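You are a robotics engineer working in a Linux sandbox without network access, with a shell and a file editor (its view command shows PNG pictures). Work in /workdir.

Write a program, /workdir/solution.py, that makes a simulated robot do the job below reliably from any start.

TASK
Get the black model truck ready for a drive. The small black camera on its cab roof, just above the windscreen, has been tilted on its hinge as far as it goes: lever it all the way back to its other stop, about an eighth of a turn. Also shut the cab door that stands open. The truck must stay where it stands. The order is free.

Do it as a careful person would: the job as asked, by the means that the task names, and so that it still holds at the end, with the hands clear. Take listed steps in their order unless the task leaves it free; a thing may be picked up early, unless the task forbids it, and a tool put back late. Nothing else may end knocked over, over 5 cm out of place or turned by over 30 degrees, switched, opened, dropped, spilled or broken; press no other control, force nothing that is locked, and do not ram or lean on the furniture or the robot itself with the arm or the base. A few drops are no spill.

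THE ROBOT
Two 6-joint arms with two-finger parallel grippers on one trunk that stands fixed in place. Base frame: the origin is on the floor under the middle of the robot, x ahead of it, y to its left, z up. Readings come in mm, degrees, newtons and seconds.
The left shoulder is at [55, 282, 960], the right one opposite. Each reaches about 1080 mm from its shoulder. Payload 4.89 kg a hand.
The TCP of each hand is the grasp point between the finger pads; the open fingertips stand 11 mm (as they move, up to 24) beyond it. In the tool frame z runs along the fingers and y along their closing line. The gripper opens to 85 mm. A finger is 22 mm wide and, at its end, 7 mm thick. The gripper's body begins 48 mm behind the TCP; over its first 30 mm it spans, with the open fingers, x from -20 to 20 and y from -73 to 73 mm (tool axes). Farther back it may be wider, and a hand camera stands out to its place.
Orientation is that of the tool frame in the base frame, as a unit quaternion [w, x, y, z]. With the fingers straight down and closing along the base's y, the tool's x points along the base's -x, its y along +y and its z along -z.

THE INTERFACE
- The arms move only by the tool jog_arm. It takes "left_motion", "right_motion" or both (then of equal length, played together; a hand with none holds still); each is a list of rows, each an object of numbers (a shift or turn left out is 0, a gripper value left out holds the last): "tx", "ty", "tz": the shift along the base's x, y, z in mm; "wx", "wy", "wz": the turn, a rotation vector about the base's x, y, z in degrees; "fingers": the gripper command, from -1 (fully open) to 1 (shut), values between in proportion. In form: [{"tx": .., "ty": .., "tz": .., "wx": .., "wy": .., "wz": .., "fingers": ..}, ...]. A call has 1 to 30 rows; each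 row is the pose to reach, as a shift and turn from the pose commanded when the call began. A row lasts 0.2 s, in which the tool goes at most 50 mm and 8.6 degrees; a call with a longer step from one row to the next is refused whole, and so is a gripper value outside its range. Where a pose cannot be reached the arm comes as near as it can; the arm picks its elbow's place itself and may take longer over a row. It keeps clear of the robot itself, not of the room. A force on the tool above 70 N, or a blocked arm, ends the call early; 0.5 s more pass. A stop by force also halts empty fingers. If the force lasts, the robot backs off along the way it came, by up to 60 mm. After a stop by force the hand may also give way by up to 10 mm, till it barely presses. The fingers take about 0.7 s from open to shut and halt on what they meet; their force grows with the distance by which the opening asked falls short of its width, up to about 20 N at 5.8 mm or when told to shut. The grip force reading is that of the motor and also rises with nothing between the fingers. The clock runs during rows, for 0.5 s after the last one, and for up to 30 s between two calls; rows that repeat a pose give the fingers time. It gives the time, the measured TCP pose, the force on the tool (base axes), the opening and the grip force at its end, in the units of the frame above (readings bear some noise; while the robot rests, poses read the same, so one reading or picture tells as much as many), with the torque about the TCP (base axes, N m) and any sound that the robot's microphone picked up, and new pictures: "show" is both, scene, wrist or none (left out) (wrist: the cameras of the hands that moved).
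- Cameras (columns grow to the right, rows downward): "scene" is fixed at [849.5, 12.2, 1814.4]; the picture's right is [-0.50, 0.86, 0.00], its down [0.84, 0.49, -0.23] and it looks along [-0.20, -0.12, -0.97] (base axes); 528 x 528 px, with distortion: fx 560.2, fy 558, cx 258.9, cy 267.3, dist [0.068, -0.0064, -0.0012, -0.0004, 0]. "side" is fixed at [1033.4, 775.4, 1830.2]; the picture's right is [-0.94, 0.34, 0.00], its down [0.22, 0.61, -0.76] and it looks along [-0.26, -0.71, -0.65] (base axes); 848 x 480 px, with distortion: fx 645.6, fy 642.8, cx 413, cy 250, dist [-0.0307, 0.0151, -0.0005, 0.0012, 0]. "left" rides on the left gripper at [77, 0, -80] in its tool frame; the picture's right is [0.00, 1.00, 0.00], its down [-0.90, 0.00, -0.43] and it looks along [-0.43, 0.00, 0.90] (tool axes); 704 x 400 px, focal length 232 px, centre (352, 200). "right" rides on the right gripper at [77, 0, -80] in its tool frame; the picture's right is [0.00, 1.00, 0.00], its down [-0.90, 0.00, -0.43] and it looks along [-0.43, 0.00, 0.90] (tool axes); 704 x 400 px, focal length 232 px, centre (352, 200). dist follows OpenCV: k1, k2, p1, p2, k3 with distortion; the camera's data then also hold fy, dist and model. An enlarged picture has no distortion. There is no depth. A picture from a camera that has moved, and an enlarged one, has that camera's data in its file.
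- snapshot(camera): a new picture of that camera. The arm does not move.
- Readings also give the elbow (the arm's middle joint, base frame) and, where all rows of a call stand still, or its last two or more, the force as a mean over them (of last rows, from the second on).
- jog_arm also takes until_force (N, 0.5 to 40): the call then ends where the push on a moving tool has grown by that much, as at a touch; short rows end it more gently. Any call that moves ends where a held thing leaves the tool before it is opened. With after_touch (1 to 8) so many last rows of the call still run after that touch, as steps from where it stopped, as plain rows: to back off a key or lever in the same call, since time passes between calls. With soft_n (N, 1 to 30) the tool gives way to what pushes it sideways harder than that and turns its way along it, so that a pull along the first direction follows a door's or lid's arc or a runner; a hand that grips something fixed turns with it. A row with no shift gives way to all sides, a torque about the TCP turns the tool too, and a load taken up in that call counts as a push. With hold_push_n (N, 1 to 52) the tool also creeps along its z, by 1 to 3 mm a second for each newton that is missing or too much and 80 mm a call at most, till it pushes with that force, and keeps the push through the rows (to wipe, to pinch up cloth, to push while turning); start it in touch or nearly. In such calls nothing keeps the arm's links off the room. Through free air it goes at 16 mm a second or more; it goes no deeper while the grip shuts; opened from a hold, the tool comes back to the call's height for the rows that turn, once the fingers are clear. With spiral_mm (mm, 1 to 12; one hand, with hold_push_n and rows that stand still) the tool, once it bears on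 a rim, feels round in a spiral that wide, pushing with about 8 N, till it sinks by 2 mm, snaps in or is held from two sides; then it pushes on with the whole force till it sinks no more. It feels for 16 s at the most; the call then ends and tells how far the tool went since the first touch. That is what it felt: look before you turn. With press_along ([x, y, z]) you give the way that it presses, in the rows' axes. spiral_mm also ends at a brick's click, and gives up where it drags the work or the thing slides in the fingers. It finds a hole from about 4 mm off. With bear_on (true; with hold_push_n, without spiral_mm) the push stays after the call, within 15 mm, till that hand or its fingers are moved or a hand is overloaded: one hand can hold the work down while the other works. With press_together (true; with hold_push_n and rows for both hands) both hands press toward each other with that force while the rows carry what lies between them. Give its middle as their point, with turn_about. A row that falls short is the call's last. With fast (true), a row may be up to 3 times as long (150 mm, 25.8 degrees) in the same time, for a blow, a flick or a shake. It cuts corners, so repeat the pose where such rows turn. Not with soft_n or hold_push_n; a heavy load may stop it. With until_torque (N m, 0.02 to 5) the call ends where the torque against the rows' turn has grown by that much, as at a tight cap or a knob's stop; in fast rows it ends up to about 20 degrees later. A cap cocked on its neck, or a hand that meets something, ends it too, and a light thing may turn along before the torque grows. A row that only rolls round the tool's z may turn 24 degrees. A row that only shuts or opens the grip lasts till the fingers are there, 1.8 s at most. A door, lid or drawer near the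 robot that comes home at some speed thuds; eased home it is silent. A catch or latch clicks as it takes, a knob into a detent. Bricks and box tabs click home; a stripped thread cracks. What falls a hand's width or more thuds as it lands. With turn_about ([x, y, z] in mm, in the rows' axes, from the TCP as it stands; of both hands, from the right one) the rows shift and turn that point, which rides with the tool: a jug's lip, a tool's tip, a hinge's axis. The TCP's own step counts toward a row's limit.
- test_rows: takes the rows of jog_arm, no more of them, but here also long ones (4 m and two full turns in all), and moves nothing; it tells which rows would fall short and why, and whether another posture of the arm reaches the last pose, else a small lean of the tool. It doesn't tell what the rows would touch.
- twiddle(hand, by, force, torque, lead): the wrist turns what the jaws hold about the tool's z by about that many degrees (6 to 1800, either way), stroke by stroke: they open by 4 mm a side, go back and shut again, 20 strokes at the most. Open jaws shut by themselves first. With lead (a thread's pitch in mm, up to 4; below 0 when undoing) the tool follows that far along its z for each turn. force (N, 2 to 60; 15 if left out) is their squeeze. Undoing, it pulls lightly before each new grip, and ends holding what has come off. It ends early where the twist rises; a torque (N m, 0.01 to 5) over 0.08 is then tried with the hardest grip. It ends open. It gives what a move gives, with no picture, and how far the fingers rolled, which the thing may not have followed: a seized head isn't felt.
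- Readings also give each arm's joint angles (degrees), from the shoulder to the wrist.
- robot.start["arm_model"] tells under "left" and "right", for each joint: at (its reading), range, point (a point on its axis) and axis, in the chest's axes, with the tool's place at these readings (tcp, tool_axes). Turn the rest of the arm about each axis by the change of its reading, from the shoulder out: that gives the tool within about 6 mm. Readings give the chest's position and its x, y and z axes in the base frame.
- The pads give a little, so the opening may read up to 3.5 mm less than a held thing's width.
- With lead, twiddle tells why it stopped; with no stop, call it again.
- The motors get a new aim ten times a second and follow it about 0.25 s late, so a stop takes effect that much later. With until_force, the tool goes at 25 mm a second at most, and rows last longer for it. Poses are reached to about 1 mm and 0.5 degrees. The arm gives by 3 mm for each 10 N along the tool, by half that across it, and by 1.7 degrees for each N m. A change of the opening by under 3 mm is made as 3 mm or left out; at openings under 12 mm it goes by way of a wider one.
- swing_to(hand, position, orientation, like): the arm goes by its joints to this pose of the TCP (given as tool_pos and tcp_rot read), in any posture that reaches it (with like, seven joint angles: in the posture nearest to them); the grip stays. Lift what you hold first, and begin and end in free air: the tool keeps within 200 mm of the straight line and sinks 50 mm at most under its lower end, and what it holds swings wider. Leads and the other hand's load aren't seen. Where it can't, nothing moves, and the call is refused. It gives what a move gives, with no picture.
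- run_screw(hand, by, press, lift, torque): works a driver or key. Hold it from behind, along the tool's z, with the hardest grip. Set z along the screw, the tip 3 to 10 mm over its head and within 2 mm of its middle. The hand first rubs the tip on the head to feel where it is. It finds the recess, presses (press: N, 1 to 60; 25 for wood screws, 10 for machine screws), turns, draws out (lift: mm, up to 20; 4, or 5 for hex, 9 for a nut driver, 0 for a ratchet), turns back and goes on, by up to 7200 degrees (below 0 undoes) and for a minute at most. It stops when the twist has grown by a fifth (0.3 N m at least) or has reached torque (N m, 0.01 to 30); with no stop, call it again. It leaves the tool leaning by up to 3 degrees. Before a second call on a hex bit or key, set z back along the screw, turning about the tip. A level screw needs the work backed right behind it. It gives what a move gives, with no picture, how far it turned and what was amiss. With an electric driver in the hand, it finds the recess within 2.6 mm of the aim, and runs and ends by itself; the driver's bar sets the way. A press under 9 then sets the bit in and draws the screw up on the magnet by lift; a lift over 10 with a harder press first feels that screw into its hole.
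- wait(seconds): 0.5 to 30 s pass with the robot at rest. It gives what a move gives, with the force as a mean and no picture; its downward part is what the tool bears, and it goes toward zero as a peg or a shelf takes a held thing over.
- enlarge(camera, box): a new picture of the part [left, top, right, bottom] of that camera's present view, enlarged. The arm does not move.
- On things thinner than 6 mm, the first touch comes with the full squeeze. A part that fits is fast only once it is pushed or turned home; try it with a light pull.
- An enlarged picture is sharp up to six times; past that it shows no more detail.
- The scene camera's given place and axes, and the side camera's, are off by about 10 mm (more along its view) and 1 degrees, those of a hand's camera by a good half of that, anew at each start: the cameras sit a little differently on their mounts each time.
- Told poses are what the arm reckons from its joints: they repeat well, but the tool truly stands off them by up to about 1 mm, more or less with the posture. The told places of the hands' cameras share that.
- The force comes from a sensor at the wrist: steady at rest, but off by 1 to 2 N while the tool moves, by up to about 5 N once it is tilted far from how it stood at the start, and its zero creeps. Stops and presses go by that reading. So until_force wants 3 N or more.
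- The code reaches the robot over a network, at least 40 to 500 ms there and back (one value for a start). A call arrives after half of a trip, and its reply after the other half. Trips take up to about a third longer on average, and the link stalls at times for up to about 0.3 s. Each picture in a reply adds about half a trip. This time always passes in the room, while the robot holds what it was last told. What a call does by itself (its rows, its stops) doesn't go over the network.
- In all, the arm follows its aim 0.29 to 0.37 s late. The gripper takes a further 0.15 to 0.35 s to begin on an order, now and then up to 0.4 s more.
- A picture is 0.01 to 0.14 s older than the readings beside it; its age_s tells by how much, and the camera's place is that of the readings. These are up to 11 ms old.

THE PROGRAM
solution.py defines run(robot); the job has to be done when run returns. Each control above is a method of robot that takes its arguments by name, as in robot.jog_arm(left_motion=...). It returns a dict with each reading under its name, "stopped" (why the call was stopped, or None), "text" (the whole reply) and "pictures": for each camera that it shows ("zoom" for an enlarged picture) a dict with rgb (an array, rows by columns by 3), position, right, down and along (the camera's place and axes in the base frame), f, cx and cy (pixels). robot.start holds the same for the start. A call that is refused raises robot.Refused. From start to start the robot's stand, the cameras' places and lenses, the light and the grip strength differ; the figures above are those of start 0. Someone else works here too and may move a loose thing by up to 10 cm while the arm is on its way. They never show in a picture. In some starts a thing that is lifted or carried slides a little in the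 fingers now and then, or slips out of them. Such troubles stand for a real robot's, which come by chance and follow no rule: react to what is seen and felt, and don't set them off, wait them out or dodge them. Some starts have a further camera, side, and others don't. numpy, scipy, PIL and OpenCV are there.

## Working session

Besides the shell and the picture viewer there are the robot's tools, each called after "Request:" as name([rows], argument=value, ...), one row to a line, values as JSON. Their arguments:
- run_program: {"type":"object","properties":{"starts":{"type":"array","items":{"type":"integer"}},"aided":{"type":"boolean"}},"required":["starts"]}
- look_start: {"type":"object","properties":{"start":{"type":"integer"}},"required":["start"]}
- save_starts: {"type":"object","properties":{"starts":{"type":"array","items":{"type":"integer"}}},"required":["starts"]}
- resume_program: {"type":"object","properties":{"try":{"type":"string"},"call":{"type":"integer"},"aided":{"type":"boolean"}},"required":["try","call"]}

Start 0 reads:
t: 0.0
left_tool_pos: [657.7, 264.7, 1082.9]
left_tcp_rot: [0.0, 0.001, 1.0, 0.0]
left_contact_force: [0.0, 0.0, 0.0]
left_moment: [0.0, 0.0, 0.0]
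left_grip_width: 85.3
left_grip_force: 0.0
left_joint angles: [2.0, 15.4, 0.0, 81.1, 96.6, 90.0, 2.0]
left_elbow: [172.8, 409.0, 1369.9]
right_tool_pos: [509.8, -232.8, 1167.7]
right_tcp_rot: [0.0, 0.0, 1.0, 0.0]
right_contact_force: [0.0, 0.0, 0.0]
right_moment: [0.0, 0.0, 0.0]
right_grip_width: 85.3
right_grip_force: 0.1
right_joint angles: [6.6, -3.1, 0.0, 89.3, 86.3, 90.0, 6.6]
right_elbow: [37.0, -416.1, 1384.1]
chest position: [-0.0, 0.1, 960.1]
chest axes: [[1.0, -0.0002, 0.0], [0.0002, 1.0, 0.0], [0.0, 0.0, 1.0]]
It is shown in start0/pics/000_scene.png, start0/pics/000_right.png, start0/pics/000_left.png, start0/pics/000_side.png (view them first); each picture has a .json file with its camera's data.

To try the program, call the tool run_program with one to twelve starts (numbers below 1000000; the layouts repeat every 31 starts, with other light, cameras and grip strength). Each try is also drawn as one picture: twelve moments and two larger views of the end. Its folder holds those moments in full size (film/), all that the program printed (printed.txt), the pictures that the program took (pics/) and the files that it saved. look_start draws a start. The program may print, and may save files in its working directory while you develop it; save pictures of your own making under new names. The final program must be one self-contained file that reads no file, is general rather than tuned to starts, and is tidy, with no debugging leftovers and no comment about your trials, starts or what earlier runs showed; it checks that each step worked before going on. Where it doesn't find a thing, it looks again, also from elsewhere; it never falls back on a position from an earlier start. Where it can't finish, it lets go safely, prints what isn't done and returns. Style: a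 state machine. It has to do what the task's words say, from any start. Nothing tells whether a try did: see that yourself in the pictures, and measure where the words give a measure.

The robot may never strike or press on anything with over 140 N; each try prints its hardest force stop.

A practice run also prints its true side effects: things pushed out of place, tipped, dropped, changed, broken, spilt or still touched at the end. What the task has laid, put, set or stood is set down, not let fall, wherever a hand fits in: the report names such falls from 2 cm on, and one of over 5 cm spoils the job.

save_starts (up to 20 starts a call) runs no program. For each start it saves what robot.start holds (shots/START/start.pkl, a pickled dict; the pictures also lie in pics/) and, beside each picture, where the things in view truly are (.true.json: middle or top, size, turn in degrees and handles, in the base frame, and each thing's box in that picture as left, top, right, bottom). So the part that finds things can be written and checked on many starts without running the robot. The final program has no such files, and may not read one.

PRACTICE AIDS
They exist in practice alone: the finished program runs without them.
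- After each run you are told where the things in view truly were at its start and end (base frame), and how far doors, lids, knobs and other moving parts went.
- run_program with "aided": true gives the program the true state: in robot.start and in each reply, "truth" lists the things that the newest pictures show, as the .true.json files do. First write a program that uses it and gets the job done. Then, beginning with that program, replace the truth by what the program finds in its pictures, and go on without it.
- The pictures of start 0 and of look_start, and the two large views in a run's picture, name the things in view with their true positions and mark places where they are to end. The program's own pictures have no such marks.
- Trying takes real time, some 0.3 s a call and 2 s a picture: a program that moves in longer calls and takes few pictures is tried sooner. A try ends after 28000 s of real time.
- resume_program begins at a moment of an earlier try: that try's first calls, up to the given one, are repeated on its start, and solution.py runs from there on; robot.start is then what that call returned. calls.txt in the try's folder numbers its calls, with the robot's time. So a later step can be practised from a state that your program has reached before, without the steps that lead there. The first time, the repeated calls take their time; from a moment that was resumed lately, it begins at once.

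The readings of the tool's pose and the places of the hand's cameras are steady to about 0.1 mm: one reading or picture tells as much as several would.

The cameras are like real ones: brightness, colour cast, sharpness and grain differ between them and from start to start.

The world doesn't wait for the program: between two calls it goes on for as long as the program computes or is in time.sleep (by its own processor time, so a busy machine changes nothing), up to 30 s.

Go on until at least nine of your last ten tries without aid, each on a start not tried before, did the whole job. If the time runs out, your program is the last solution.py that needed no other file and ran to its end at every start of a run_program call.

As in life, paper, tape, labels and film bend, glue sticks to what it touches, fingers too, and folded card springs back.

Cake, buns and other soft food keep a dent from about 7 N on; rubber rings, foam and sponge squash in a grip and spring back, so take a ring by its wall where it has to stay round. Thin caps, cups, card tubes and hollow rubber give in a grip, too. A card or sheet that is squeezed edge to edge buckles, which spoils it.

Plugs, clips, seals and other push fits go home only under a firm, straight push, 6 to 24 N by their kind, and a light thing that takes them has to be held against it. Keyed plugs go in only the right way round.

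```bash
cd /workdir; ls -laR . | head -50; cat start0/pics/*.json
```

```text
.:
total 16
drwxr-xr-x  4 agent agent 4096 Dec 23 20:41 .
drwxr-xr-x 22 root  root  4096 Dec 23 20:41 ..
drwxr-xr-x  2 agent agent 4096 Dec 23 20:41 pics
drwxr-xr-x  3 agent agent 4096 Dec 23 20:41 start0

./pics:
total 8
drwxr-xr-x 2 agent agent 4096 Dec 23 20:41 .
drwxr-xr-x 4 agent agent 4096 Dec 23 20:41 ..

./start0:
total 12
drwxr-xr-x 3 agent agent 4096 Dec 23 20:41 .
drwxr-xr-x 4 agent agent 4096 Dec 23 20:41 ..
drwxr-xr-x 2 agent agent 4096 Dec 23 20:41 pics

./start0/pics:
total 1860
drwxr-xr-x 2 agent agent   4096 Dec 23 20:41 .
drwxr-xr-x 3 agent agent   4096 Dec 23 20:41 ..
-rw-r--r-- 1 agent agent    194 Jan  1  1970 000_left.json
-rw-r--r-- 1 agent agent 443131 Jan  1  1970 000_left.png
-rw-r--r-- 1 agent agent    193 Jan  1  1970 000_right.json
-rw-r--r-- 1 agent agent 365855 Jan  1  1970 000_right.png
-rw-r--r-- 1 agent agent    274 Jan  1  1970 000_scene.json
-rw-r--r-- 1 agent agent 460388 Jan  1  1970 000_scene.png
-rw-r--r-- 1 agent agent    273 Jan  1  1970 000_side.json
-rw-r--r-- 1 agent agent 602079 Jan  1  1970 000_side.png
{"position": [580.7, 263.4, 1162.8], "right": [0.002, 1.0, -0.0004], "down": [0.9029, -0.0017, 0.4297], "along": [0.4297, -0.0012, -0.9029], "f": 232.3, "cx": 352.0, "cy": 200.0, "age_s": 0.037}{"position": [432.6, -234.1, 1247.5], "right": [0.0013, 1.0, -0.0002], "down": [0.903, -0.001, 0.4295], "along": [0.4295, -0.0008, -0.903], "f": 232.3, "cx": 352.0, "cy": 200.0, "age_s": 0.032}{"position": [849.5, 12.2, 1814.4], "right": [-0.5036, 0.8639, 0.0], "down": [0.8411, 0.4903, -0.2286], "along": [-0.1975, -0.1151, -0.9735], "f": 560.2, "cx": 258.9, "cy": 267.3, "fy": 558.0, "dist": [0.068, -0.0064, -0.0012, -0.0004, 0], "model": "radial", "age_s": 0.057}{"position":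 [1033.4, 775.4, 1830.2], "right": [-0.9403, 0.3403, 0.0], "down": [0.222, 0.6133, -0.758], "along": [-0.258, -0.7128, -0.6522], "f": 645.6, "cx": 413.0, "cy": 250.0, "fy": 642.8, "dist": [-0.0307, 0.0151, -0.0005, 0.0012, 0], "model": "radial", "age_s": 0.046}
```

View /workdir/start0/pics/000_scene.png

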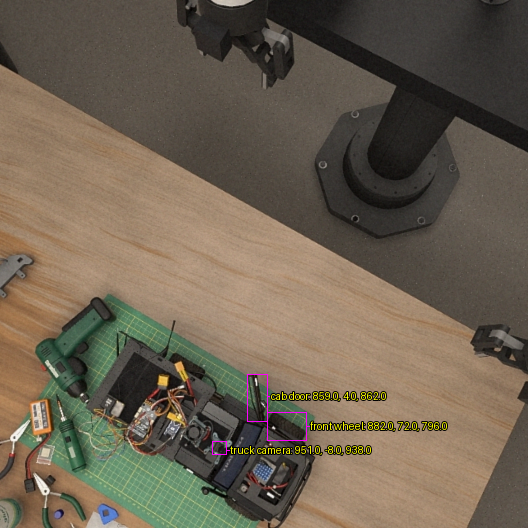

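View /workdir/start0/pics/000_right.png

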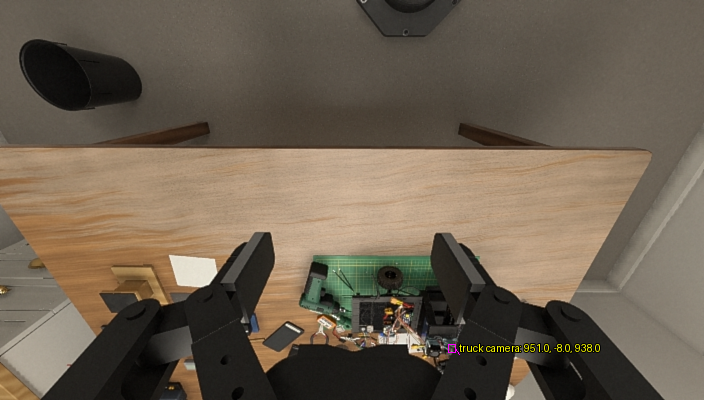

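View /workdir/start0/pics/000_left.png

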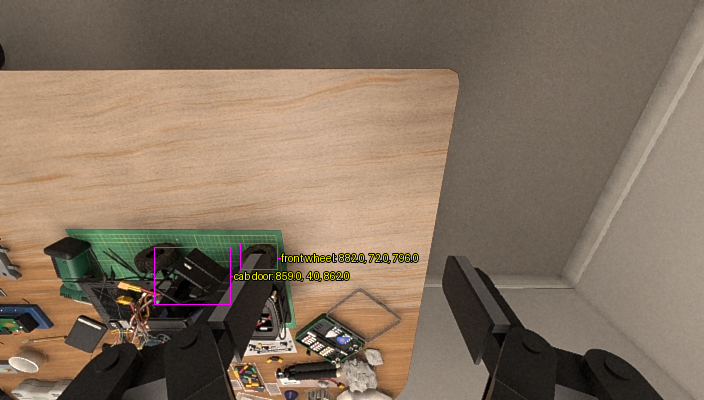

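View /workdir/start0/pics/000_side.png

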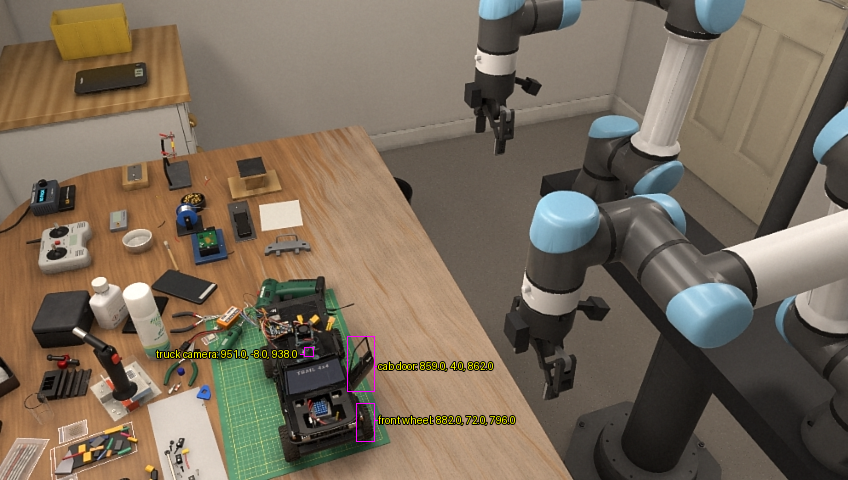

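Request:
save_starts(starts=[0,1,2,3,4,5,6,7,8,9,10,11,12,13,14,15,16,17,18,19])

```text
shots/0: start.pkl, pics/000_scene.true.json, pics/000_right.true.json, pics/000_left.true.json, pics/000_side.true.json
shots/1: start.pkl, pics/000_scene.true.json, pics/000_right.true.json, pics/000_left.true.json, pics/000_side.true.json
shots/2: start.pkl, pics/000_scene.true.json, pics/000_right.true.json, pics/000_left.true.json, pics/000_side.true.json
shots/3: start.pkl, pics/000_scene.true.json, pics/000_right.true.json, pics/000_left.true.json, pics/000_side.true.json
shots/4: start.pkl, pics/000_scene.true.json, pics/000_right.true.json, pics/000_left.true.json, pics/000_side.true.json
shots/5: start.pkl, pics/000_scene.true.json, pics/000_right.true.json, pics/000_left.true.json, pics/000_side.true.json
shots/6: start.pkl, pics/000_scene.true.json, pics/000_right.true.json, pics/000_left.true.json, pics/000_side.true.json
shots/7: start.pkl, pics/000_scene.true.json, pics/000_right.true.json, pics/000_left.true.json, pics/000_side.true.json
shots/8: start.pkl, pics/000_scene.true.json, pics/000_right.true.json, pics/000_left.true.json, pics/000_side.true.json
shots/9: start.pkl, pics/000_scene.true.json, pics/000_right.true.json, pics/000_left.true.json, pics/000_side.true.json
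shots/10: start.pkl, pics/000_scene.true.json, pics/000_right.true.json, pics/000_left.true.json, pics/000_side.true.json
shots/11: start.pkl, pics/000_scene.true.json, pics/000_right.true.json, pics/000_left.true.json, pics/000_side.true.json
shots/12: start.pkl, pics/000_scene.true.json, pics/000_right.true.json, pics/000_left.true.json, pics/000_side.true.json
shots/13: start.pkl, pics/000_scene.true.json, pics/000_right.true.json, pics/000_left.true.json, pics/000_side.true.json
shots/14: start.pkl, pics/000_scene.true.json, pics/000_right.true.json, pics/000_left.true.json, pics/000_side.true.json
shots/15: start.pkl, pics/000_scene.true.json, pics/000_right.true.json, pics/000_left.true.json, pics/000_side.true.json
shots/16: start.pkl, pics/000_scene.true.json, pics/000_right.true.json, pics/000_left.true.json, pics/000_side.true.json
shots/17: start.pkl, pics/000_scene.true.json, pics/000_right.true.json, pics/000_left.true.json, pics/000_side.true.json
shots/18: start.pkl, pics/000_scene.true.json, pics/000_right.true.json, pics/000_left.true.json, pics/000_side.true.json
shots/19: start.pkl, pics/000_scene.true.json, pics/000_right.true.json, pics/000_left.true.json, pics/000_side.true.json
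```

```bash
cd /workdir; ls -R shots | head -40; cat shots/0/pics/*scene.true.json; nproc; free -g; python -c "import cv2,scipy,sys;print(cv2.__version__,scipy.__version__,sys.version)"; pip list 2>/dev/null
```

```text
shots:
0
1
10
11
12
13
14
15
16
17
18
19
2
3
4
5
6
7
8
9

shots/0:
pics
start.pkl

shots/0/pics:
000_left.json
000_left.png
000_left.true.json
000_right.json
000_right.png
000_right.true.json
000_scene.json
000_scene.png
000_scene.true.json
000_side.json
000_side.png
000_side.true.json

{"time_s": 0.0, "things": [{"name": "truck camera", "centre": [951.0, -8.0, 938.0], "handles": [[951.0, -4.0, 942.0]], "moves": "turns", "axis": [1.0, 0.0, 0.0], "pivot": [951.0, -9.0, 935.0], "now": 48.0, "shut_open": [0.0, 48.0], "box": [212, 441, 226, 454]}, {"name": "cab door", "centre": [859.0, 4.0, 862.0], "handles": [[839.0, -10.0, 867.0]], "moves": "turns", "axis": [0.0, 0.0, -1.0], "pivot": [888.0, 32.0, 850.0], "now": 50.0, "shut_open": [0.0, 65.0], "box": [247, 374, 267, 421]}, {"name": "front wheel", "centre": [882.0, 72.0, 796.0], "moves": "turns", "axis": [-1.0, 0.0, 0.0], "pivot": [882.0, 72.0, 796.0], "now": 0.0, "shut_open": [0.0, 360.0], "box": [267, 412, 306, 440]}]}2
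               total        used        free      shared  buff/cache   available
Mem:               3           0           3           0           0           3
Swap:              0           0           0
4.12.0 1.16.1 3.13.15 (main, Aug  5 2026, 12:25:43) [GCC 15.3.0]
```

Request:
save_starts(starts=[20,21,22,23,24,25,26,27,28,29,30])

```text
shots/20: start.pkl, pics/000_scene.true.json, pics/000_right.true.json, pics/000_left.true.json, pics/000_side.true.json
shots/21: start.pkl, pics/000_scene.true.json, pics/000_right.true.json, pics/000_left.true.json, pics/000_side.true.json
shots/22: start.pkl, pics/000_scene.true.json, pics/000_right.true.json, pics/000_left.true.json, pics/000_side.true.json
shots/23: start.pkl, pics/000_scene.true.json, pics/000_right.true.json, pics/000_left.true.json, pics/000_side.true.json
shots/24: start.pkl, pics/000_scene.true.json, pics/000_right.true.json, pics/000_left.true.json, pics/000_side.true.json
shots/25: start.pkl, pics/000_scene.true.json, pics/000_right.true.json, pics/000_left.true.json, pics/000_side.true.json
shots/26: start.pkl, pics/000_scene.true.json, pics/000_right.true.json, pics/000_left.true.json, pics/000_side.true.json
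shots/27: start.pkl, pics/000_scene.true.json, pics/000_right.true.json, pics/000_left.true.json, pics/000_side.true.json
shots/28: start.pkl, pics/000_scene.true.json, pics/000_right.true.json, pics/000_left.true.json, pics/000_side.true.json
shots/29: start.pkl, pics/000_scene.true.json, pics/000_right.true.json, pics/000_left.true.json, pics/000_side.true.json
shots/30: start.pkl, pics/000_scene.true.json, pics/000_right.true.json, pics/000_left.true.json, pics/000_side.true.json
```

```bash
cd /workdir; cat > dump.py <<'E'
import pickle,json,glob,sys
for s in range(31):
    try: st=pickle.load(open(f'shots/{s}/start.pkl','rb'))
    except Exception as e: print(s,e); continue
    if s==0:
        for k,v in st.items():
            if k!='pictures': print(k,v)
    print(s,list(st['pictures']), st['left_tool_pos'],st['right_tool_pos'], st['pictures']['scene']['position'], st['pictures']['scene']['rgb'].shape)
    seen={}
    for f in glob.glob(f'shots/{s}/pics/*.true.json'):
        for t in json.load(open(f))['things']:
            t.pop('box',None); seen[t['name']]=t
    for n,t in sorted(seen.items()): print('    ',n,t['centre'],t.get('handles'),t['axis'],t['pivot'],t['now'],t['shut_open'])
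E
python dump.py
```

```text
stopped None
text t: 0.0
left_tool_pos: [657.7, 264.7, 1082.9]
left_tcp_rot: [0.0, 0.001, 1.0, 0.0]
left_contact_force: [0.0, 0.0, 0.0]
left_moment: [0.0, 0.0, 0.0]
left_grip_width: 85.3
left_grip_force: 0.0
left_joint angles: [2.0, 15.4, 0.0, 81.1, 96.6, 90.0, 2.0]
left_elbow: [172.8, 409.0, 1369.9]
right_tool_pos: [509.8, -232.8, 1167.7]
right_tcp_rot: [0.0, 0.0, 1.0, 0.0]
right_contact_force: [0.0, 0.0, 0.0]
right_moment: [0.0, 0.0, 0.0]
right_grip_width: 85.3
right_grip_force: 0.1
right_joint angles: [6.6, -3.1, 0.0, 89.3, 86.3, 90.0, 6.6]
right_elbow: [37.0, -416.1, 1384.1]
chest position: [-0.0, 0.1, 960.1]
chest axes: [[1.0, -0.0002, 0.0], [0.0002, 1.0, 0.0], [0.0, 0.0, 1.0]]
t 0.0
left_tool_pos [657.7, 264.7, 1082.9]
left_tcp_rot [0.0, 0.001, 1.0, 0.0]
left_contact_force [0.0, 0.0, 0.0]
left_moment [0.0, 0.0, 0.0]
left_grip_width 85.3
left_grip_force 0.0
left_joint angles [2.0, 15.4, 0.0, 81.1, 96.6, 90.0, 2.0]
left_elbow [172.8, 409.0, 1369.9]
right_tool_pos [509.8, -232.8, 1167.7]
right_tcp_rot [0.0, 0.0, 1.0, 0.0]
right_contact_force [0.0, 0.0, 0.0]
right_moment [0.0, 0.0, 0.0]
right_grip_width 85.3
right_grip_force 0.1
right_joint angles [6.6, -3.1, 0.0, 89.3, 86.3, 90.0, 6.6]
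right_elbow [37.0, -416.1, 1384.1]
chest position [-0.0, 0.1, 960.1]
chest axes [[1.0, -0.0002, 0.0], [0.0002, 1.0, 0.0], [0.0, 0.0, 1.0]]
arm_model {'left': {'at': [2.02, 15.45, 0.0, 81.11, 96.55, 90.0, 1.98], 'range': [[-170.0, 170.0], [-95.0, 112.0], [0.0, 0.0], [2.0, 164.0], [-66.0, 273.0], [-170.0, 170.0], [-175.0, 175.0]], 'point': [[60.0, 420.0, 0.0], [55.1, 282.1, 0.0], [55.1, 282.1, 0.0], [172.9, 409.0, 409.6], [562.1, 395.3, 364.9], [557.6, 268.4, 364.9], [657.6, 264.8, 264.9]], 'axis': [[0.0, 0.0, -1.0], [0.0352, 0.9994, 0.0], [0.0, 0.0, 0.0], [0.0352, 0.9994, 0.0], [-0.0352, -0.9994, 0.0], [0.9994, -0.0352, -0.0001], [0.0001, 0.0, 1.0]], 'slides': [False, False, False, False, False, False, False], 'tcp': [657.5, 264.8, 122.8], 'tool_axes': [[-1.0, 0.0008, 0.0001], [0.0008, 1.0, 0.0], [-0.0001, 0.0, -1.0]]}, 'right': {'at': [6.62, -3.05, 0.0, 89.33, 86.25, 89.98, 6.62], 'range': [[-170.0, 170.0], [-95.0, 112.0], [0.0, 0.0], [2.0, 164.0], [-66.0, 273.0], [-170.0, 170.0], [-175.0, 175.0]], 'point': [[60.0, -420.0, 0.0], [44.1, -282.9, 0.0], [44.1, -282.9, 0.0], [36.7, -415.7, 424.4], [425.3, -370.5, 449.8], [410.6, -244.4, 449.8], [509.9, -232.8, 349.8]], 'axis': [[0.0, 0.0, 1.0], [-0.1154, 0.9933, 0.0], [0.0, 0.0, 0.0], [-0.1154, 0.9933, 0.0], [0.1154, -0.9933, 0.0], [-0.9933, -0.1154, 0.0005], [-0.0005, 0.0004, -1.0]], 'slides': [False, False, False, False, False, False, False], 'tcp': [509.8, -232.8, 207.7], 'tool_axes': [[-1.0, -0.0001, 0.0005], [-0.0001, 1.0, 0.0004], [-0.0005, 0.0004, -1.0]]}}
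0 ['scene', 'right', 'left', 'side'] [657.7, 264.7, 1082.9] [509.8, -232.8, 1167.7] [ 849.5   12.2 1814.4] (528, 528, 3)
     cab door [859.0, 4.0, 862.0] [[839.0, -10.0, 867.0]] [0.0, 0.0, -1.0] [888.0, 32.0, 850.0] 50.0 [0.0, 65.0]
     front wheel [882.0, 72.0, 796.0] None [-1.0, 0.0, 0.0] [882.0, 72.0, 796.0] 0.0 [0.0, 360.0]
     truck camera [951.0, -8.0, 938.0] [[951.0, -4.0, 942.0]] [1.0, 0.0, 0.0] [951.0, -9.0, 935.0] 48.0 [0.0, 48.0]
1 ['scene', 'right', 'left', 'side'] [528.5, 187.5, 1130.4] [530.0, -182.3, 1079.4] [1047.    75.7 1720.3] (528, 528, 3)
     cab door [909.0, 54.0, 862.0] [[889.0, 40.0, 867.0]] [0.0, 0.0, -1.0] [937.0, 82.0, 850.0] 50.0 [0.0, 65.0]
     truck camera [1001.0, 42.0, 938.0] [[1001.0, 46.0, 942.0]] [1.0, 0.0, 0.0] [1001.0, 41.0, 935.0] 48.0 [0.0, 48.0]
2 ['scene', 'right', 'left', 'side'] [575.0, 207.9, 1089.1] [501.5, -250.2, 1161.4] [ 886.8  -62.  1813.9] (528, 528, 3)
     cab door [909.0, 4.0, 862.0] [[889.0, -10.0, 867.0]] [0.0, 0.0, -1.0] [938.0, 32.0, 850.0] 50.0 [0.0, 65.0]
     truck camera [1001.0, -8.0, 938.0] [[1001.0, -4.0, 942.0]] [1.0, 0.0, 0.0] [1001.0, -9.0, 935.0] 48.0 [0.0, 48.0]
3 ['scene', 'right', 'left', 'side'] [532.4, 175.6, 1158.9] [618.4, -271.6, 1122.6] [ 890.9 -127.3 1776.6] (528, 528, 3)
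     battery socket [921.0, -143.0, 869.0] None [0.0, -1.0, 0.0] [953.0, -143.0, 862.0] 0.0 [-25.0, 0.0]
     cab door [859.0, 4.0, 862.0] [[839.0, -10.0, 867.0]] [0.0, 0.0, -1.0] [888.0, 32.0, 850.0] 50.0 [0.0, 65.0]
     cooling fan [950.0, -53.0, 946.0] None [0.0, 0.0, 1.0] [950.0, -53.0, 946.0] 0.0 [0.0, 360.0]
     motor lead [897.0, -115.0, 863.0] None [-1.0, 0.0, 0.0] [922.0, -77.0, 849.0] -0.0 [0.0, 60.0]
     radio aerial [872.0, -177.0, 859.0] None [0.0, -1.0, 0.0] [978.0, -190.0, 864.0] 0.6 [-45.0, 3.0]
     rear wheel [881.0, -132.0, 796.0] None [-1.0, 0.0, 0.0] [881.0, -132.0, 796.0] 0.0 [0.0, 360.0]
     truck camera [951.0, -8.0, 938.0] [[951.0, -4.0, 942.0]] [1.0, 0.0, 0.0] [951.0, -9.0, 935.0] 48.0 [0.0, 48.0]
     video aerial [967.0, -52.0, 961.0] None [0.0, -1.0, 0.0] [967.0, -51.0, 946.0] 0.0 [-50.0, 50.0]
     video lead [949.0, -89.0, 935.0] None [1.0, 0.0, 0.0] [947.0, -67.0, 931.0] 0.0 [-50.0, 50.0]
     video loom [937.0, -101.0, 898.0] None [-0.33, -0.63, -0.7] [952.0, -68.0, 929.0] -0.0 [-25.0, 25.0]
4 ['scene', 'right', 'left', 'side'] [558.8, 272.8, 1176.2] [605.1, -215.5, 1121.7] [ 777.8  131.3 1817.4] (528, 528, 3)
     cab door [909.0, 54.0, 862.0] [[889.0, 40.0, 867.0]] [0.0, 0.0, -1.0] [938.0, 82.0, 850.0] 50.0 [0.0, 65.0]
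     radio aerial [923.0, -127.0, 859.0] None [0.0, -1.0, 0.0] [1028.0, -140.0, 864.0] 0.6 [-45.0, 3.0]
     truck camera [1001.0, 42.0, 938.0] [[1001.0, 46.0, 942.0]] [1.0, 0.0, 0.0] [1001.0, 41.0, 935.0] 48.0 [0.0, 48.0]
5 ['scene', 'right', 'left', 'side'] [565.6, 187.3, 1149.2] [632.2, -208.0, 1091.7] [ 930.1 -364.8 2061.6] (528, 528, 3)
     battery socket [971.0, -143.0, 869.0] None [0.0, -1.0, 0.0] [1003.0, -143.0, 862.0] 0.0 [-25.0, 0.0]
     cab door [909.0, 4.0, 862.0] [[889.0, -10.0, 867.0]] [0.0, 0.0, -1.0] [938.0, 32.0, 850.0] 50.0 [0.0, 65.0]
     cooling fan [1000.0, -53.0, 946.0] None [0.0, 0.0, 1.0] [1000.0, -53.0, 946.0] 0.0 [0.0, 360.0]
     motor lead [947.0, -115.0, 863.0] None [-1.0, 0.0, 0.0] [972.0, -77.0, 849.0] -0.0 [0.0, 60.0]
     radio aerial [922.0, -177.0, 859.0] None [0.0, -1.0, 0.0] [1028.0, -190.0, 864.0] 0.6 [-45.0, 3.0]
     rear wheel [931.0, -132.0, 796.0] None [-1.0, 0.0, 0.0] [931.0, -132.0, 796.0] 0.0 [0.0, 360.0]
     truck camera [1001.0, -8.0, 938.0] [[1001.0, -4.0, 942.0]] [1.0, 0.0, 0.0] [1001.0, -9.0, 935.0] 48.0 [0.0, 48.0]
     video aerial [1017.0, -52.0, 961.0] None [0.0, -1.0, 0.0] [1017.0, -51.0, 946.0] 0.0 [-50.0, 50.0]
     video lead [999.0, -89.0, 935.0] None [1.0, 0.0, 0.0] [997.0, -67.0, 931.0] 0.0 [-50.0, 50.0]
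     video loom [987.0, -101.0, 898.0] None [-0.33, -0.63, -0.7] [1002.0, -68.0, 929.0] -0.0 [-25.0, 25.0]
6 ['scene', 'right', 'left', 'side'] [515.7, 218.9, 1177.4] [613.7, -279.5, 1114.4] [ 972.3  161.6 1764.5] (528, 528, 3)
     battery socket [921.0, -143.0, 869.0] None [0.0, -1.0, 0.0] [953.0, -143.0, 862.0] 0.0 [-25.0, 0.0]
     cab door [859.0, 4.0, 862.0] [[839.0, -10.0, 867.0]] [0.0, 0.0, -1.0] [888.0, 32.0, 850.0] 50.0 [0.0, 65.0]
     cooling fan [950.0, -53.0, 946.0] None [0.0, 0.0, 1.0] [950.0, -53.0, 946.0] 0.0 [0.0, 360.0]
     motor lead [897.0, -115.0, 863.0] None [-1.0, 0.0, 0.0] [922.0, -77.0, 849.0] -0.0 [0.0, 60.0]
     radio aerial [872.0, -177.0, 859.0] None [0.0, -1.0, 0.0] [978.0, -190.0, 864.0] 0.6 [-45.0, 3.0]
     rear wheel [881.0, -132.0, 796.0] None [-1.0, 0.0, 0.0] [881.0, -132.0, 796.0] 0.0 [0.0, 360.0]
     truck camera [951.0, -8.0, 938.0] [[951.0, -4.0, 942.0]] [1.0, 0.0, 0.0] [951.0, -9.0, 935.0] 48.0 [0.0, 48.0]
     video aerial [967.0, -52.0, 961.0] None [0.0, -1.0, 0.0] [967.0, -51.0, 946.0] 0.0 [-50.0, 50.0]
     video lead [949.0, -89.0, 935.0] None [1.0, 0.0, 0.0] [947.0, -67.0, 931.0] 0.0 [-50.0, 50.0]
     video loom [937.0, -101.0, 898.0] None [-0.33, -0.63, -0.7] [952.0, -68.0, 929.0] -0.0 [-25.0, 25.0]
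7 ['scene', 'right', 'left', 'side'] [522.9, 201.7, 1160.0] [509.0, -234.2, 1141.0] [ 997.    78.7 1765.5] (528, 528, 3)
     cab door [909.0, 54.0, 862.0] [[889.0, 40.0, 867.0]] [0.0, 0.0, -1.0] [938.0, 82.0, 850.0] 50.0 [0.0, 65.0]
     truck camera [1001.0, 42.0, 938.0] [[1001.0, 46.0, 942.0]] [1.0, 0.0, 0.0] [1001.0, 41.0, 935.0] 48.0 [0.0, 48.0]
8 ['scene', 'right', 'left', 'side'] [566.1, 296.6, 1118.0] [489.5, -273.5, 1143.3] [ 812.7  255.8 1823.4] (528, 528, 3)
     cab door [909.0, 4.0, 862.0] [[889.0, -10.0, 867.0]] [0.0, 0.0, -1.0] [937.0, 32.0, 850.0] 50.0 [0.0, 65.0]
     truck camera [1001.0, -8.0, 938.0] [[1001.0, -4.0, 942.0]] [1.0, 0.0, 0.0] [1001.0, -9.0, 935.0] 48.0 [0.0, 48.0]
9 ['scene', 'right', 'left', 'side'] [658.0, 297.2, 1077.8] [521.1, -206.7, 1151.4] [ 862.9  110.6 1803. ] (528, 528, 3)
     cab door [859.0, 4.0, 862.0] [[839.0, -10.0, 867.0]] [0.0, 0.0, -1.0] [888.0, 32.0, 850.0] 50.0 [0.0, 65.0]
     front wheel [882.0, 72.0, 796.0] None [-1.0, 0.0, 0.0] [882.0, 72.0, 796.0] 0.0 [0.0, 360.0]
     truck camera [951.0, -8.0, 938.0] [[951.0, -4.0, 942.0]] [1.0, 0.0, 0.0] [951.0, -9.0, 935.0] 48.0 [0.0, 48.0]
10 ['scene', 'right', 'left', 'side'] [490.6, 271.3, 1151.1] [623.1, -250.3, 1112.9] [ 708.   151.5 1834.6] (528, 528, 3)
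     cab door [909.0, 54.0, 862.0] [[889.0, 40.0, 867.0]] [0.0, 0.0, -1.0] [938.0, 82.0, 850.0] 50.0 [0.0, 65.0]
     motor lead [947.0, -65.0, 863.0] None [-1.0, 0.0, 0.0] [972.0, -27.0, 849.0] -0.0 [0.0, 60.0]
     radio aerial [923.0, -127.0, 859.0] None [0.0, -1.0, 0.0] [1028.0, -140.0, 864.0] 0.6 [-45.0, 3.0]
     truck camera [1001.0, 42.0, 938.0] [[1001.0, 46.0, 942.0]] [1.0, 0.0, 0.0] [1001.0, 41.0, 935.0] 48.0 [0.0, 48.0]
11 ['scene', 'right', 'left', 'side'] [578.1, 291.2, 1158.6] [519.0, -210.9, 1129.6] [ 889.3 -155.3 1789.9] (528, 528, 3)
     cab door [909.0, 4.0, 862.0] [[889.0, -10.0, 867.0]] [0.0, 0.0, -1.0] [938.0, 32.0, 850.0] 50.0 [0.0, 65.0]
     truck camera [1001.0, -8.0, 938.0] [[1001.0, -4.0, 942.0]] [1.0, 0.0, 0.0] [1001.0, -9.0, 935.0] 48.0 [0.0, 48.0]
12 ['scene', 'right', 'left', 'side'] [584.0, 283.1, 1131.1] [577.3, -273.2, 1144.1] [ 988.6   58.1 1782.5] (528, 528, 3)
     cab door [859.0, 4.0, 862.0] [[839.0, -10.0, 867.0]] [0.0, 0.0, -1.0] [888.0, 32.0, 850.0] 50.0 [0.0, 65.0]
     radio aerial [872.0, -177.0, 859.0] None [0.0, -1.0, 0.0] [978.0, -190.0, 864.0] 0.6 [-45.0, 3.0]
     truck camera [951.0, -8.0, 938.0] [[951.0, -4.0, 942.0]] [1.0, 0.0, 0.0] [951.0, -9.0, 935.0] 48.0 [0.0, 48.0]
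13 ['scene', 'right', 'left', 'side'] [499.1, 255.2, 1161.7] [529.2, -184.6, 1138.6] [ 851.6  -38.8 1811.5] (528, 528, 3)
     cab door [909.0, 54.0, 862.0] [[889.0, 40.0, 867.0]] [0.0, 0.0, -1.0] [937.0, 82.0, 850.0] 50.0 [0.0, 65.0]
     truck camera [1001.0, 42.0, 938.0] [[1001.0, 46.0, 942.0]] [1.0, 0.0, 0.0] [1001.0, 41.0, 935.0] 48.0 [0.0, 48.0]
14 ['scene', 'right', 'left', 'side'] [513.9, 224.1, 1169.1] [529.7, -182.8, 1138.9] [ 786.8  -31.3 1807.3] (528, 528, 3)
     cab door [909.0, 4.0, 862.0] [[889.0, -10.0, 867.0]] [0.0, 0.0, -1.0] [937.0, 32.0, 850.0] 50.0 [0.0, 65.0]
     truck camera [1001.0, -8.0, 938.0] [[1001.0, -4.0, 942.0]] [1.0, 0.0, 0.0] [1001.0, -9.0, 935.0] 48.0 [0.0, 48.0]
15 ['scene', 'right', 'left', 'side'] [516.9, 217.4, 1181.3] [511.0, -231.4, 1079.9] [ 808.1 -191.7 1782.4] (528, 528, 3)
     cab door [859.0, 4.0, 862.0] [[839.0, -10.0, 867.0]] [0.0, 0.0, -1.0] [888.0, 32.0, 850.0] 50.0 [0.0, 65.0]
     radio aerial [872.0, -177.0, 859.0] None [0.0, -1.0, 0.0] [978.0, -190.0, 864.0] 0.6 [-45.0, 3.0]
     truck camera [951.0, -8.0, 938.0] [[951.0, -4.0, 942.0]] [1.0, 0.0, 0.0] [951.0, -9.0, 935.0] 48.0 [0.0, 48.0]
16 ['scene', 'right', 'left', 'side'] [646.0, 304.2, 1097.4] [512.6, -226.5, 1135.4] [ 891.7  103.7 1824.6] (528, 528, 3)
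     cab door [909.0, 54.0, 862.0] [[889.0, 40.0, 867.0]] [0.0, 0.0, -1.0] [938.0, 82.0, 850.0] 50.0 [0.0, 65.0]
     truck camera [1001.0, 42.0, 938.0] [[1001.0, 46.0, 942.0]] [1.0, 0.0, 0.0] [1001.0, 41.0, 935.0] 48.0 [0.0, 48.0]
17 ['scene', 'right', 'left', 'side'] [637.1, 305.4, 1105.1] [521.8, -205.0, 1146.0] [ 815.7  -39.7 1825.3] (528, 528, 3)
     cab door [909.0, 4.0, 862.0] [[889.0, -10.0, 867.0]] [0.0, 0.0, -1.0] [938.0, 32.0, 850.0] 50.0 [0.0, 65.0]
     truck camera [1001.0, -8.0, 938.0] [[1001.0, -4.0, 942.0]] [1.0, 0.0, 0.0] [1001.0, -9.0, 935.0] 48.0 [0.0, 48.0]
18 ['scene', 'right', 'left', 'side'] [518.3, 213.5, 1157.9] [527.5, -189.9, 1170.7] [ 879.7   36.7 1793. ] (528, 528, 3)
     cab door [909.0, 54.0, 862.0] [[889.0, 40.0, 867.0]] [0.0, 0.0, -1.0] [938.0, 82.0, 850.0] 50.0 [0.0, 65.0]
     truck camera [1001.0, 42.0, 938.0] [[1001.0, 46.0, 942.0]] [1.0, 0.0, 0.0] [1001.0, 41.0, 935.0] 48.0 [0.0, 48.0]
19 ['scene', 'right', 'left', 'side'] [516.7, 217.9, 1125.1] [529.4, -183.7, 1170.3] [ 781.2  -40.8 1796.2] (528, 528, 3)
     cab door [909.0, 4.0, 862.0] [[889.0, -10.0, 867.0]] [0.0, 0.0, -1.0] [937.0, 32.0, 850.0] 50.0 [0.0, 65.0]
     truck camera [1001.0, -8.0, 938.0] [[1001.0, -4.0, 942.0]] [1.0, 0.0, 0.0] [1001.0, -9.0, 935.0] 48.0 [0.0, 48.0]
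20 ['scene', 'right', 'left', 'side'] [496.6, 259.1, 1102.8] [621.2, -243.5, 1072.6] [ 777.3 -184.5 1801.9] (528, 528, 3)
     battery socket [971.0, -93.0, 869.0] None [0.0, -1.0, 0.0] [1003.0, -93.0, 862.0] 0.0 [-25.0, 0.0]
     cab door [909.0, 54.0, 862.0] [[889.0, 40.0, 867.0]] [0.0, 0.0, -1.0] [938.0, 82.0, 850.0] 50.0 [0.0, 65.0]
     motor lead [947.0, -65.0, 863.0] None [-1.0, 0.0, 0.0] [972.0, -27.0, 849.0] -0.0 [0.0, 60.0]
     radio aerial [923.0, -127.0, 859.0] None [0.0, -1.0, 0.0] [1028.0, -140.0, 864.0] 0.6 [-45.0, 3.0]
     rear wheel [931.0, -82.0, 796.0] None [-1.0, 0.0, 0.0] [931.0, -82.0, 796.0] 0.0 [0.0, 360.0]
     truck camera [1001.0, 42.0, 938.0] [[1001.0, 46.0, 942.0]] [1.0, 0.0, 0.0] [1001.0, 41.0, 935.0] 48.0 [0.0, 48.0]
     video loom [987.0, -51.0, 898.0] None [-0.33, -0.63, -0.7] [1002.0, -18.0, 929.0] -0.0 [-25.0, 25.0]
21 ['scene', 'right', 'left', 'side'] [514.3, 223.3, 1170.1] [591.2, -325.3, 1096.8] [ 952.1 -119.4 1829.4] (528, 528, 3)
     cab door [909.0, 4.0, 862.0] [[889.0, -10.0, 867.0]] [0.0, 0.0, -1.0] [938.0, 32.0, 850.0] 50.0 [0.0, 65.0]
     radio aerial [922.0, -177.0, 859.0] None [0.0, -1.0, 0.0] [1028.0, -190.0, 864.0] 0.6 [-45.0, 3.0]
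     truck camera [1001.0, -8.0, 938.0] [[1001.0, -4.0, 942.0]] [1.0, 0.0, 0.0] [1001.0, -9.0, 935.0] 48.0 [0.0, 48.0]
22 ['scene', 'right', 'left', 'side'] [544.0, 287.4, 1157.2] [514.5, -222.1, 1170.4] [ 664.   -16.9 1835.5] (528, 528, 3)
     cab door [909.0, 54.0, 862.0] [[889.0, 40.0, 867.0]] [0.0, 0.0, -1.0] [938.0, 82.0, 850.0] 50.0 [0.0, 65.0]
     truck camera [1001.0, 42.0, 938.0] [[1001.0, 46.0, 942.0]] [1.0, 0.0, 0.0] [1001.0, 41.0, 935.0] 48.0 [0.0, 48.0]
23 ['scene', 'right', 'left', 'side'] [530.7, 181.5, 1103.0] [523.7, -199.6, 1131.4] [1016.3  -98.5 1735.3] (528, 528, 3)
     cab door [909.0, 4.0, 862.0] [[889.0, -10.0, 867.0]] [0.0, 0.0, -1.0] [938.0, 32.0, 850.0] 50.0 [0.0, 65.0]
     truck camera [1001.0, -8.0, 938.0] [[1001.0, -4.0, 942.0]] [1.0, 0.0, 0.0] [1001.0, -9.0, 935.0] 48.0 [0.0, 48.0]
24 ['scene', 'right', 'left', 'side'] [515.1, 220.9, 1158.9] [586.7, -221.1, 1082.2] [ 765.4 -143.9 1802.5] (528, 528, 3)
     cab door [909.0, 54.0, 862.0] [[889.0, 40.0, 867.0]] [0.0, 0.0, -1.0] [938.0, 82.0, 850.0] 50.0 [0.0, 65.0]
     motor lead [947.0, -65.0, 863.0] None [-1.0, 0.0, 0.0] [972.0, -27.0, 849.0] -0.0 [0.0, 60.0]
     radio aerial [923.0, -127.0, 859.0] None [0.0, -1.0, 0.0] [1028.0, -140.0, 864.0] 0.6 [-45.0, 3.0]
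     truck camera [1001.0, 42.0, 938.0] [[1001.0, 46.0, 942.0]] [1.0, 0.0, 0.0] [1001.0, 41.0, 935.0] 48.0 [0.0, 48.0]
25 ['scene', 'right', 'left', 'side'] [580.0, 188.2, 1128.2] [514.8, -221.7, 1081.3] [ 793.   166.5 1760.8] (528, 528, 3)
     cab door [909.0, 4.0, 862.0] [[889.0, -10.0, 867.0]] [0.0, 0.0, -1.0] [938.0, 32.0, 850.0] 50.0 [0.0, 65.0]
     truck camera [1001.0, -8.0, 938.0] [[1001.0, -4.0, 942.0]] [1.0, 0.0, 0.0] [1001.0, -9.0, 935.0] 48.0 [0.0, 48.0]
26 ['scene', 'right', 'left', 'side'] [522.7, 202.7, 1164.5] [516.0, -218.6, 1160.1] [ 936.   131.4 1776.5] (528, 528, 3)
     cab door [909.0, 4.0, 862.0] [[889.0, -10.0, 867.0]] [0.0, 0.0, -1.0] [938.0, 32.0, 850.0] 50.0 [0.0, 65.0]
     truck camera [1001.0, -8.0, 938.0] [[1001.0, -4.0, 942.0]] [1.0, 0.0, 0.0] [1001.0, -9.0, 935.0] 48.0 [0.0, 48.0]
27 ['scene', 'right', 'left', 'side'] [606.4, 197.8, 1080.6] [503.6, -247.1, 1144.4] [ 842.7  -48.1 1810.3] (528, 528, 3)
     cab door [909.0, 4.0, 862.0] [[889.0, -10.0, 867.0]] [0.0, 0.0, -1.0] [938.0, 32.0, 850.0] 50.0 [0.0, 65.0]
     front wheel [932.0, 72.0, 796.0] None [-1.0, 0.0, 0.0] [932.0, 72.0, 796.0] 0.0 [0.0, 360.0]
     truck camera [1001.0, -8.0, 938.0] [[1001.0, -4.0, 942.0]] [1.0, 0.0, 0.0] [1001.0, -9.0, 935.0] 48.0 [0.0, 48.0]
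28 ['scene', 'right', 'left', 'side'] [572.7, 216.5, 1144.7] [657.4, -249.3, 1080.1] [ 806.1   63.1 1795.1] (528, 528, 3)
     battery socket [971.0, -143.0, 869.0] None [0.0, -1.0, 0.0] [1003.0, -143.0, 862.0] 0.0 [-25.0, 0.0]
     cab door [909.0, 4.0, 862.0] [[889.0, -10.0, 867.0]] [0.0, 0.0, -1.0] [938.0, 32.0, 850.0] 50.0 [0.0, 65.0]
     cooling fan [1000.0, -53.0, 946.0] None [0.0, 0.0, 1.0] [1000.0, -53.0, 946.0] 0.0 [0.0, 360.0]
     motor lead [947.0, -115.0, 863.0] None [-1.0, 0.0, 0.0] [972.0, -77.0, 849.0] -0.0 [0.0, 60.0]
     radio aerial [922.0, -177.0, 859.0] None [0.0, -1.0, 0.0] [1028.0, -190.0, 864.0] 0.6 [-45.0, 3.0]
     rear wheel [931.0, -132.0, 796.0] None [-1.0, 0.0, 0.0] [931.0, -132.0, 796.0] 0.0 [0.0, 360.0]
     truck camera [1001.0, -8.0, 938.0] [[1001.0, -4.0, 942.0]] [1.0, 0.0, 0.0] [1001.0, -9.0, 935.0] 48.0 [0.0, 48.0]Traceback (most recent call last):
  File "/workdir/dump.py", line 13, in <module>
    for n,t in sorted(seen.items()): print('    ',n,t['centre'],t.get('handles'),t['axis'],t['pivot'],t['now'],t['shut_open'])
                                                                                 ~^^^^^^^^
KeyError: 'axis'
```

```bash
cd /workdir; cat > dump.py <<'E'
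import pickle,json,glob,sys
for s in range(29,31):
    st=pickle.load(open(f'shots/{s}/start.pkl','rb'))
    print(s,list(st['pictures']), st['left_tool_pos'],st['right_tool_pos'], st['pictures']['scene']['position'], st['pictures']['scene']['rgb'].shape)
    seen={}
    for f in glob.glob(f'shots/{s}/pics/*.true.json'):
        for t in json.load(open(f))['things']:
            t.pop('box',None); seen[t['name']]=t
    for n,t in sorted(seen.items()): print('    ',t)
E
python dump.py
python - <<'E'
import pickle,numpy as np,cv2
for cam in ['scene','side']:
  ims=[]
  for s in range(31):
    st=pickle.load(open(f'/workdir/shots/{s}/start.pkl','rb'))
    if cam not in st['pictures']: print('no',cam,s); continue
    p=st['pictures'][cam]
    im=p['rgb'][:,:,::-1].copy()
    if cam=='scene': print(s,im.shape,{k:(np.round(v,2).tolist() if k not in('model',) else v) for k,v in p.items() if k in('position','along','f')})
    im=cv2.resize(im,(330,330) if cam=='scene' else (424,240),interpolation=cv2.INTER_AREA)
    cv2.putText(im,str(s),(5,20),0,0.7,(0,255,255),2)
    ims.append(im)
  n=6 if cam=='scene' else 4
  while len(ims)%n: ims.append(np.zeros_like(ims[0]))
  cv2.imwrite(f'/workdir/m_{cam}.png',np.vstack([np.hstack(ims[i:i+n]) for i in range(0,len(ims),n)]))
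E
```

```text
29 ['scene', 'right', 'left', 'side'] [518.1, 214.8, 1179.2] [594.1, -224.5, 1116.5] [ 924.7   91.8 1799.1] (528, 528, 3)
     {'name': 'cab door', 'centre': [909.0, 4.0, 862.0], 'handles': [[889.0, -10.0, 867.0]], 'moves': 'turns', 'axis': [0.0, 0.0, -1.0], 'pivot': [938.0, 32.0, 850.0], 'now': 50.0, 'shut_open': [0.0, 65.0]}
     {'name': 'motor lead', 'centre': [947.0, -115.0, 863.0], 'moves': 'turns', 'axis': [-1.0, 0.0, 0.0], 'pivot': [972.0, -77.0, 849.0], 'now': -0.0, 'shut_open': [0.0, 60.0]}
     {'name': 'radio aerial', 'centre': [922.0, -177.0, 859.0], 'moves': 'turns', 'axis': [0.0, -1.0, 0.0], 'pivot': [1028.0, -190.0, 864.0], 'now': 0.6, 'shut_open': [-45.0, 3.0]}
     {'name': 'truck camera', 'centre': [1001.0, -8.0, 938.0], 'handles': [[1001.0, -4.0, 942.0]], 'moves': 'turns', 'axis': [1.0, 0.0, 0.0], 'pivot': [1001.0, -9.0, 935.0], 'now': 48.0, 'shut_open': [0.0, 48.0]}
30 ['scene', 'right', 'left', 'side'] [508.7, 234.2, 1098.1] [618.0, -240.8, 1106.1] [ 938.4  -26.  1789. ] (528, 528, 3)
     {'name': 'battery socket', 'centre': [971.0, -143.0, 869.0], 'moves': 'turns', 'axis': [0.0, -1.0, 0.0], 'pivot': [1003.0, -143.0, 862.0], 'now': 0.0, 'shut_open': [-25.0, 0.0]}
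     {'name': 'cab door', 'centre': [909.0, 4.0, 862.0], 'handles': [[889.0, -10.0, 867.0]], 'moves': 'turns', 'axis': [0.0, 0.0, -1.0], 'pivot': [938.0, 32.0, 850.0], 'now': 50.0, 'shut_open': [0.0, 65.0]}
     {'name': 'motor lead', 'centre': [947.0, -115.0, 863.0], 'moves': 'turns', 'axis': [-1.0, 0.0, 0.0], 'pivot': [972.0, -77.0, 849.0], 'now': -0.0, 'shut_open': [0.0, 60.0]}
     {'name': 'radio aerial', 'centre': [922.0, -177.0, 859.0], 'moves': 'turns', 'axis': [0.0, -1.0, 0.0], 'pivot': [1028.0, -190.0, 864.0], 'now': 0.6, 'shut_open': [-45.0, 3.0]}
     {'name': 'truck camera', 'centre': [1001.0, -8.0, 938.0], 'handles': [[1001.0, -4.0, 942.0]], 'moves': 'turns', 'axis': [1.0, 0.0, 0.0], 'pivot': [1001.0, -9.0, 935.0], 'now': 48.0, 'shut_open': [0.0, 48.0]}
     {'name': 'video lead', 'centre': [999.0, -89.0, 935.0], 'moves': 'turns', 'axis': [1.0, 0.0, 0.0], 'pivot': [997.0, -67.0, 931.0], 'now': 0.0, 'shut_open': [-50.0, 50.0]}
     {'name': 'video loom', 'centre': [987.0, -101.0, 898.0], 'moves': 'turns', 'axis': [-0.33, -0.63, -0.7], 'pivot': [1002.0, -68.0, 929.0], 'now': -0.0, 'shut_open': [-25.0, 25.0]}
0 (528, 528, 3) {'position': [849.5, 12.2, 1814.4], 'along': [-0.2, -0.12, -0.97], 'f': 560.2}
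1 (528, 528, 3) {'position': [1047.0, 75.7, 1720.3], 'along': [-0.38, -0.02, -0.92], 'f': 605.2}
2 (528, 528, 3) {'position': [886.8, -62.0, 1813.9], 'along': [-0.23, -0.06, -0.97], 'f': 445.7}
3 (528, 528, 3) {'position': [890.9, -127.3, 1776.6], 'along': [-0.25, 0.07, -0.97], 'f': 592.3}
4 (528, 528, 3) {'position': [777.8, 131.3, 1817.4], 'along': [0.01, 0.03, -1.0], 'f': 601.4}
5 (528, 528, 3) {'position': [930.1, -364.8, 2061.6], 'along': [-0.16, 0.39, -0.91], 'f': 705.5}
6 (528, 528, 3) {'position': [972.3, 161.6, 1764.5], 'along': [-0.36, -0.14, -0.92], 'f': 585.1}
7 (528, 528, 3) {'position': [997.0, 78.7, 1765.5], 'along': [-0.38, -0.02, -0.93], 'f': 512.0}
8 (528, 528, 3) {'position': [812.7, 255.8, 1823.4], 'along': [-0.04, -0.45, -0.89], 'f': 662.8}
9 (528, 528, 3) {'position': [862.9, 110.6, 1803.0], 'along': [-0.17, -0.27, -0.95], 'f': 705.5}
10 (528, 528, 3) {'position': [708.0, 151.5, 1834.6], 'along': [-0.06, -0.17, -0.98], 'f': 423.0}
11 (528, 528, 3) {'position': [889.3, -155.3, 1789.9], 'along': [-0.12, 0.37, -0.92], 'f': 698.5}
12 (528, 528, 3) {'position': [988.6, 58.1, 1782.5], 'along': [-0.34, -0.03, -0.94], 'f': 527.0}
13 (528, 528, 3) {'position': [851.6, -38.8, 1811.5], 'along': [-0.14, 0.08, -0.99], 'f': 430.1}
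14 (528, 528, 3) {'position': [786.8, -31.3, 1807.3], 'along': [-0.08, -0.01, -1.0], 'f': 456.9}
15 (528, 528, 3) {'position': [808.1, -191.7, 1782.4], 'along': [-0.07, 0.38, -0.92], 'f': 705.5}
16 (528, 528, 3) {'position': [891.7, 103.7, 1824.6], 'along': [-0.26, -0.02, -0.97], 'f': 456.6}
17 (528, 528, 3) {'position': [815.7, -39.7, 1825.3], 'along': [-0.06, -0.06, -1.0], 'f': 546.3}
18 (528, 528, 3) {'position': [879.7, 36.7, 1793.0], 'along': [-0.26, 0.09, -0.96], 'f': 423.4}
19 (528, 528, 3) {'position': [781.2, -40.8, 1796.2], 'along': [-0.12, -0.0, -0.99], 'f': 406.6}
20 (528, 528, 3) {'position': [777.3, -184.5, 1801.9], 'along': [-0.0, 0.38, -0.92], 'f': 609.4}
21 (528, 528, 3) {'position': [952.1, -119.4, 1829.4], 'along': [-0.32, 0.04, -0.95], 'f': 529.2}
22 (528, 528, 3) {'position': [664.0, -16.9, 1835.5], 'along': [0.1, 0.17, -0.98], 'f': 538.9}
23 (528, 528, 3) {'position': [1016.3, -98.5, 1735.3], 'along': [-0.37, 0.04, -0.93], 'f': 569.9}
24 (528, 528, 3) {'position': [765.4, -143.9, 1802.5], 'along': [0.01, 0.34, -0.94], 'f': 585.1}
25 (528, 528, 3) {'position': [793.0, 166.5, 1760.8], 'along': [-0.0, -0.34, -0.94], 'f': 592.2}
26 (528, 528, 3) {'position': [936.0, 131.4, 1776.5], 'along': [-0.31, -0.1, -0.95], 'f': 545.8}
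27 (528, 528, 3) {'position': [842.7, -48.1, 1810.3], 'along': [-0.14, -0.08, -0.99], 'f': 456.7}
28 (528, 528, 3) {'position': [806.1, 63.1, 1795.1], 'along': [-0.01, 0.06, -1.0], 'f': 705.5}
29 (528, 528, 3) {'position': [924.7, 91.8, 1799.1], 'along': [-0.28, -0.01, -0.96], 'f': 500.4}
30 (528, 528, 3) {'position': [938.4, -26.0, 1789.0], 'along': [-0.25, -0.02, -0.97], 'f': 554.4}
```

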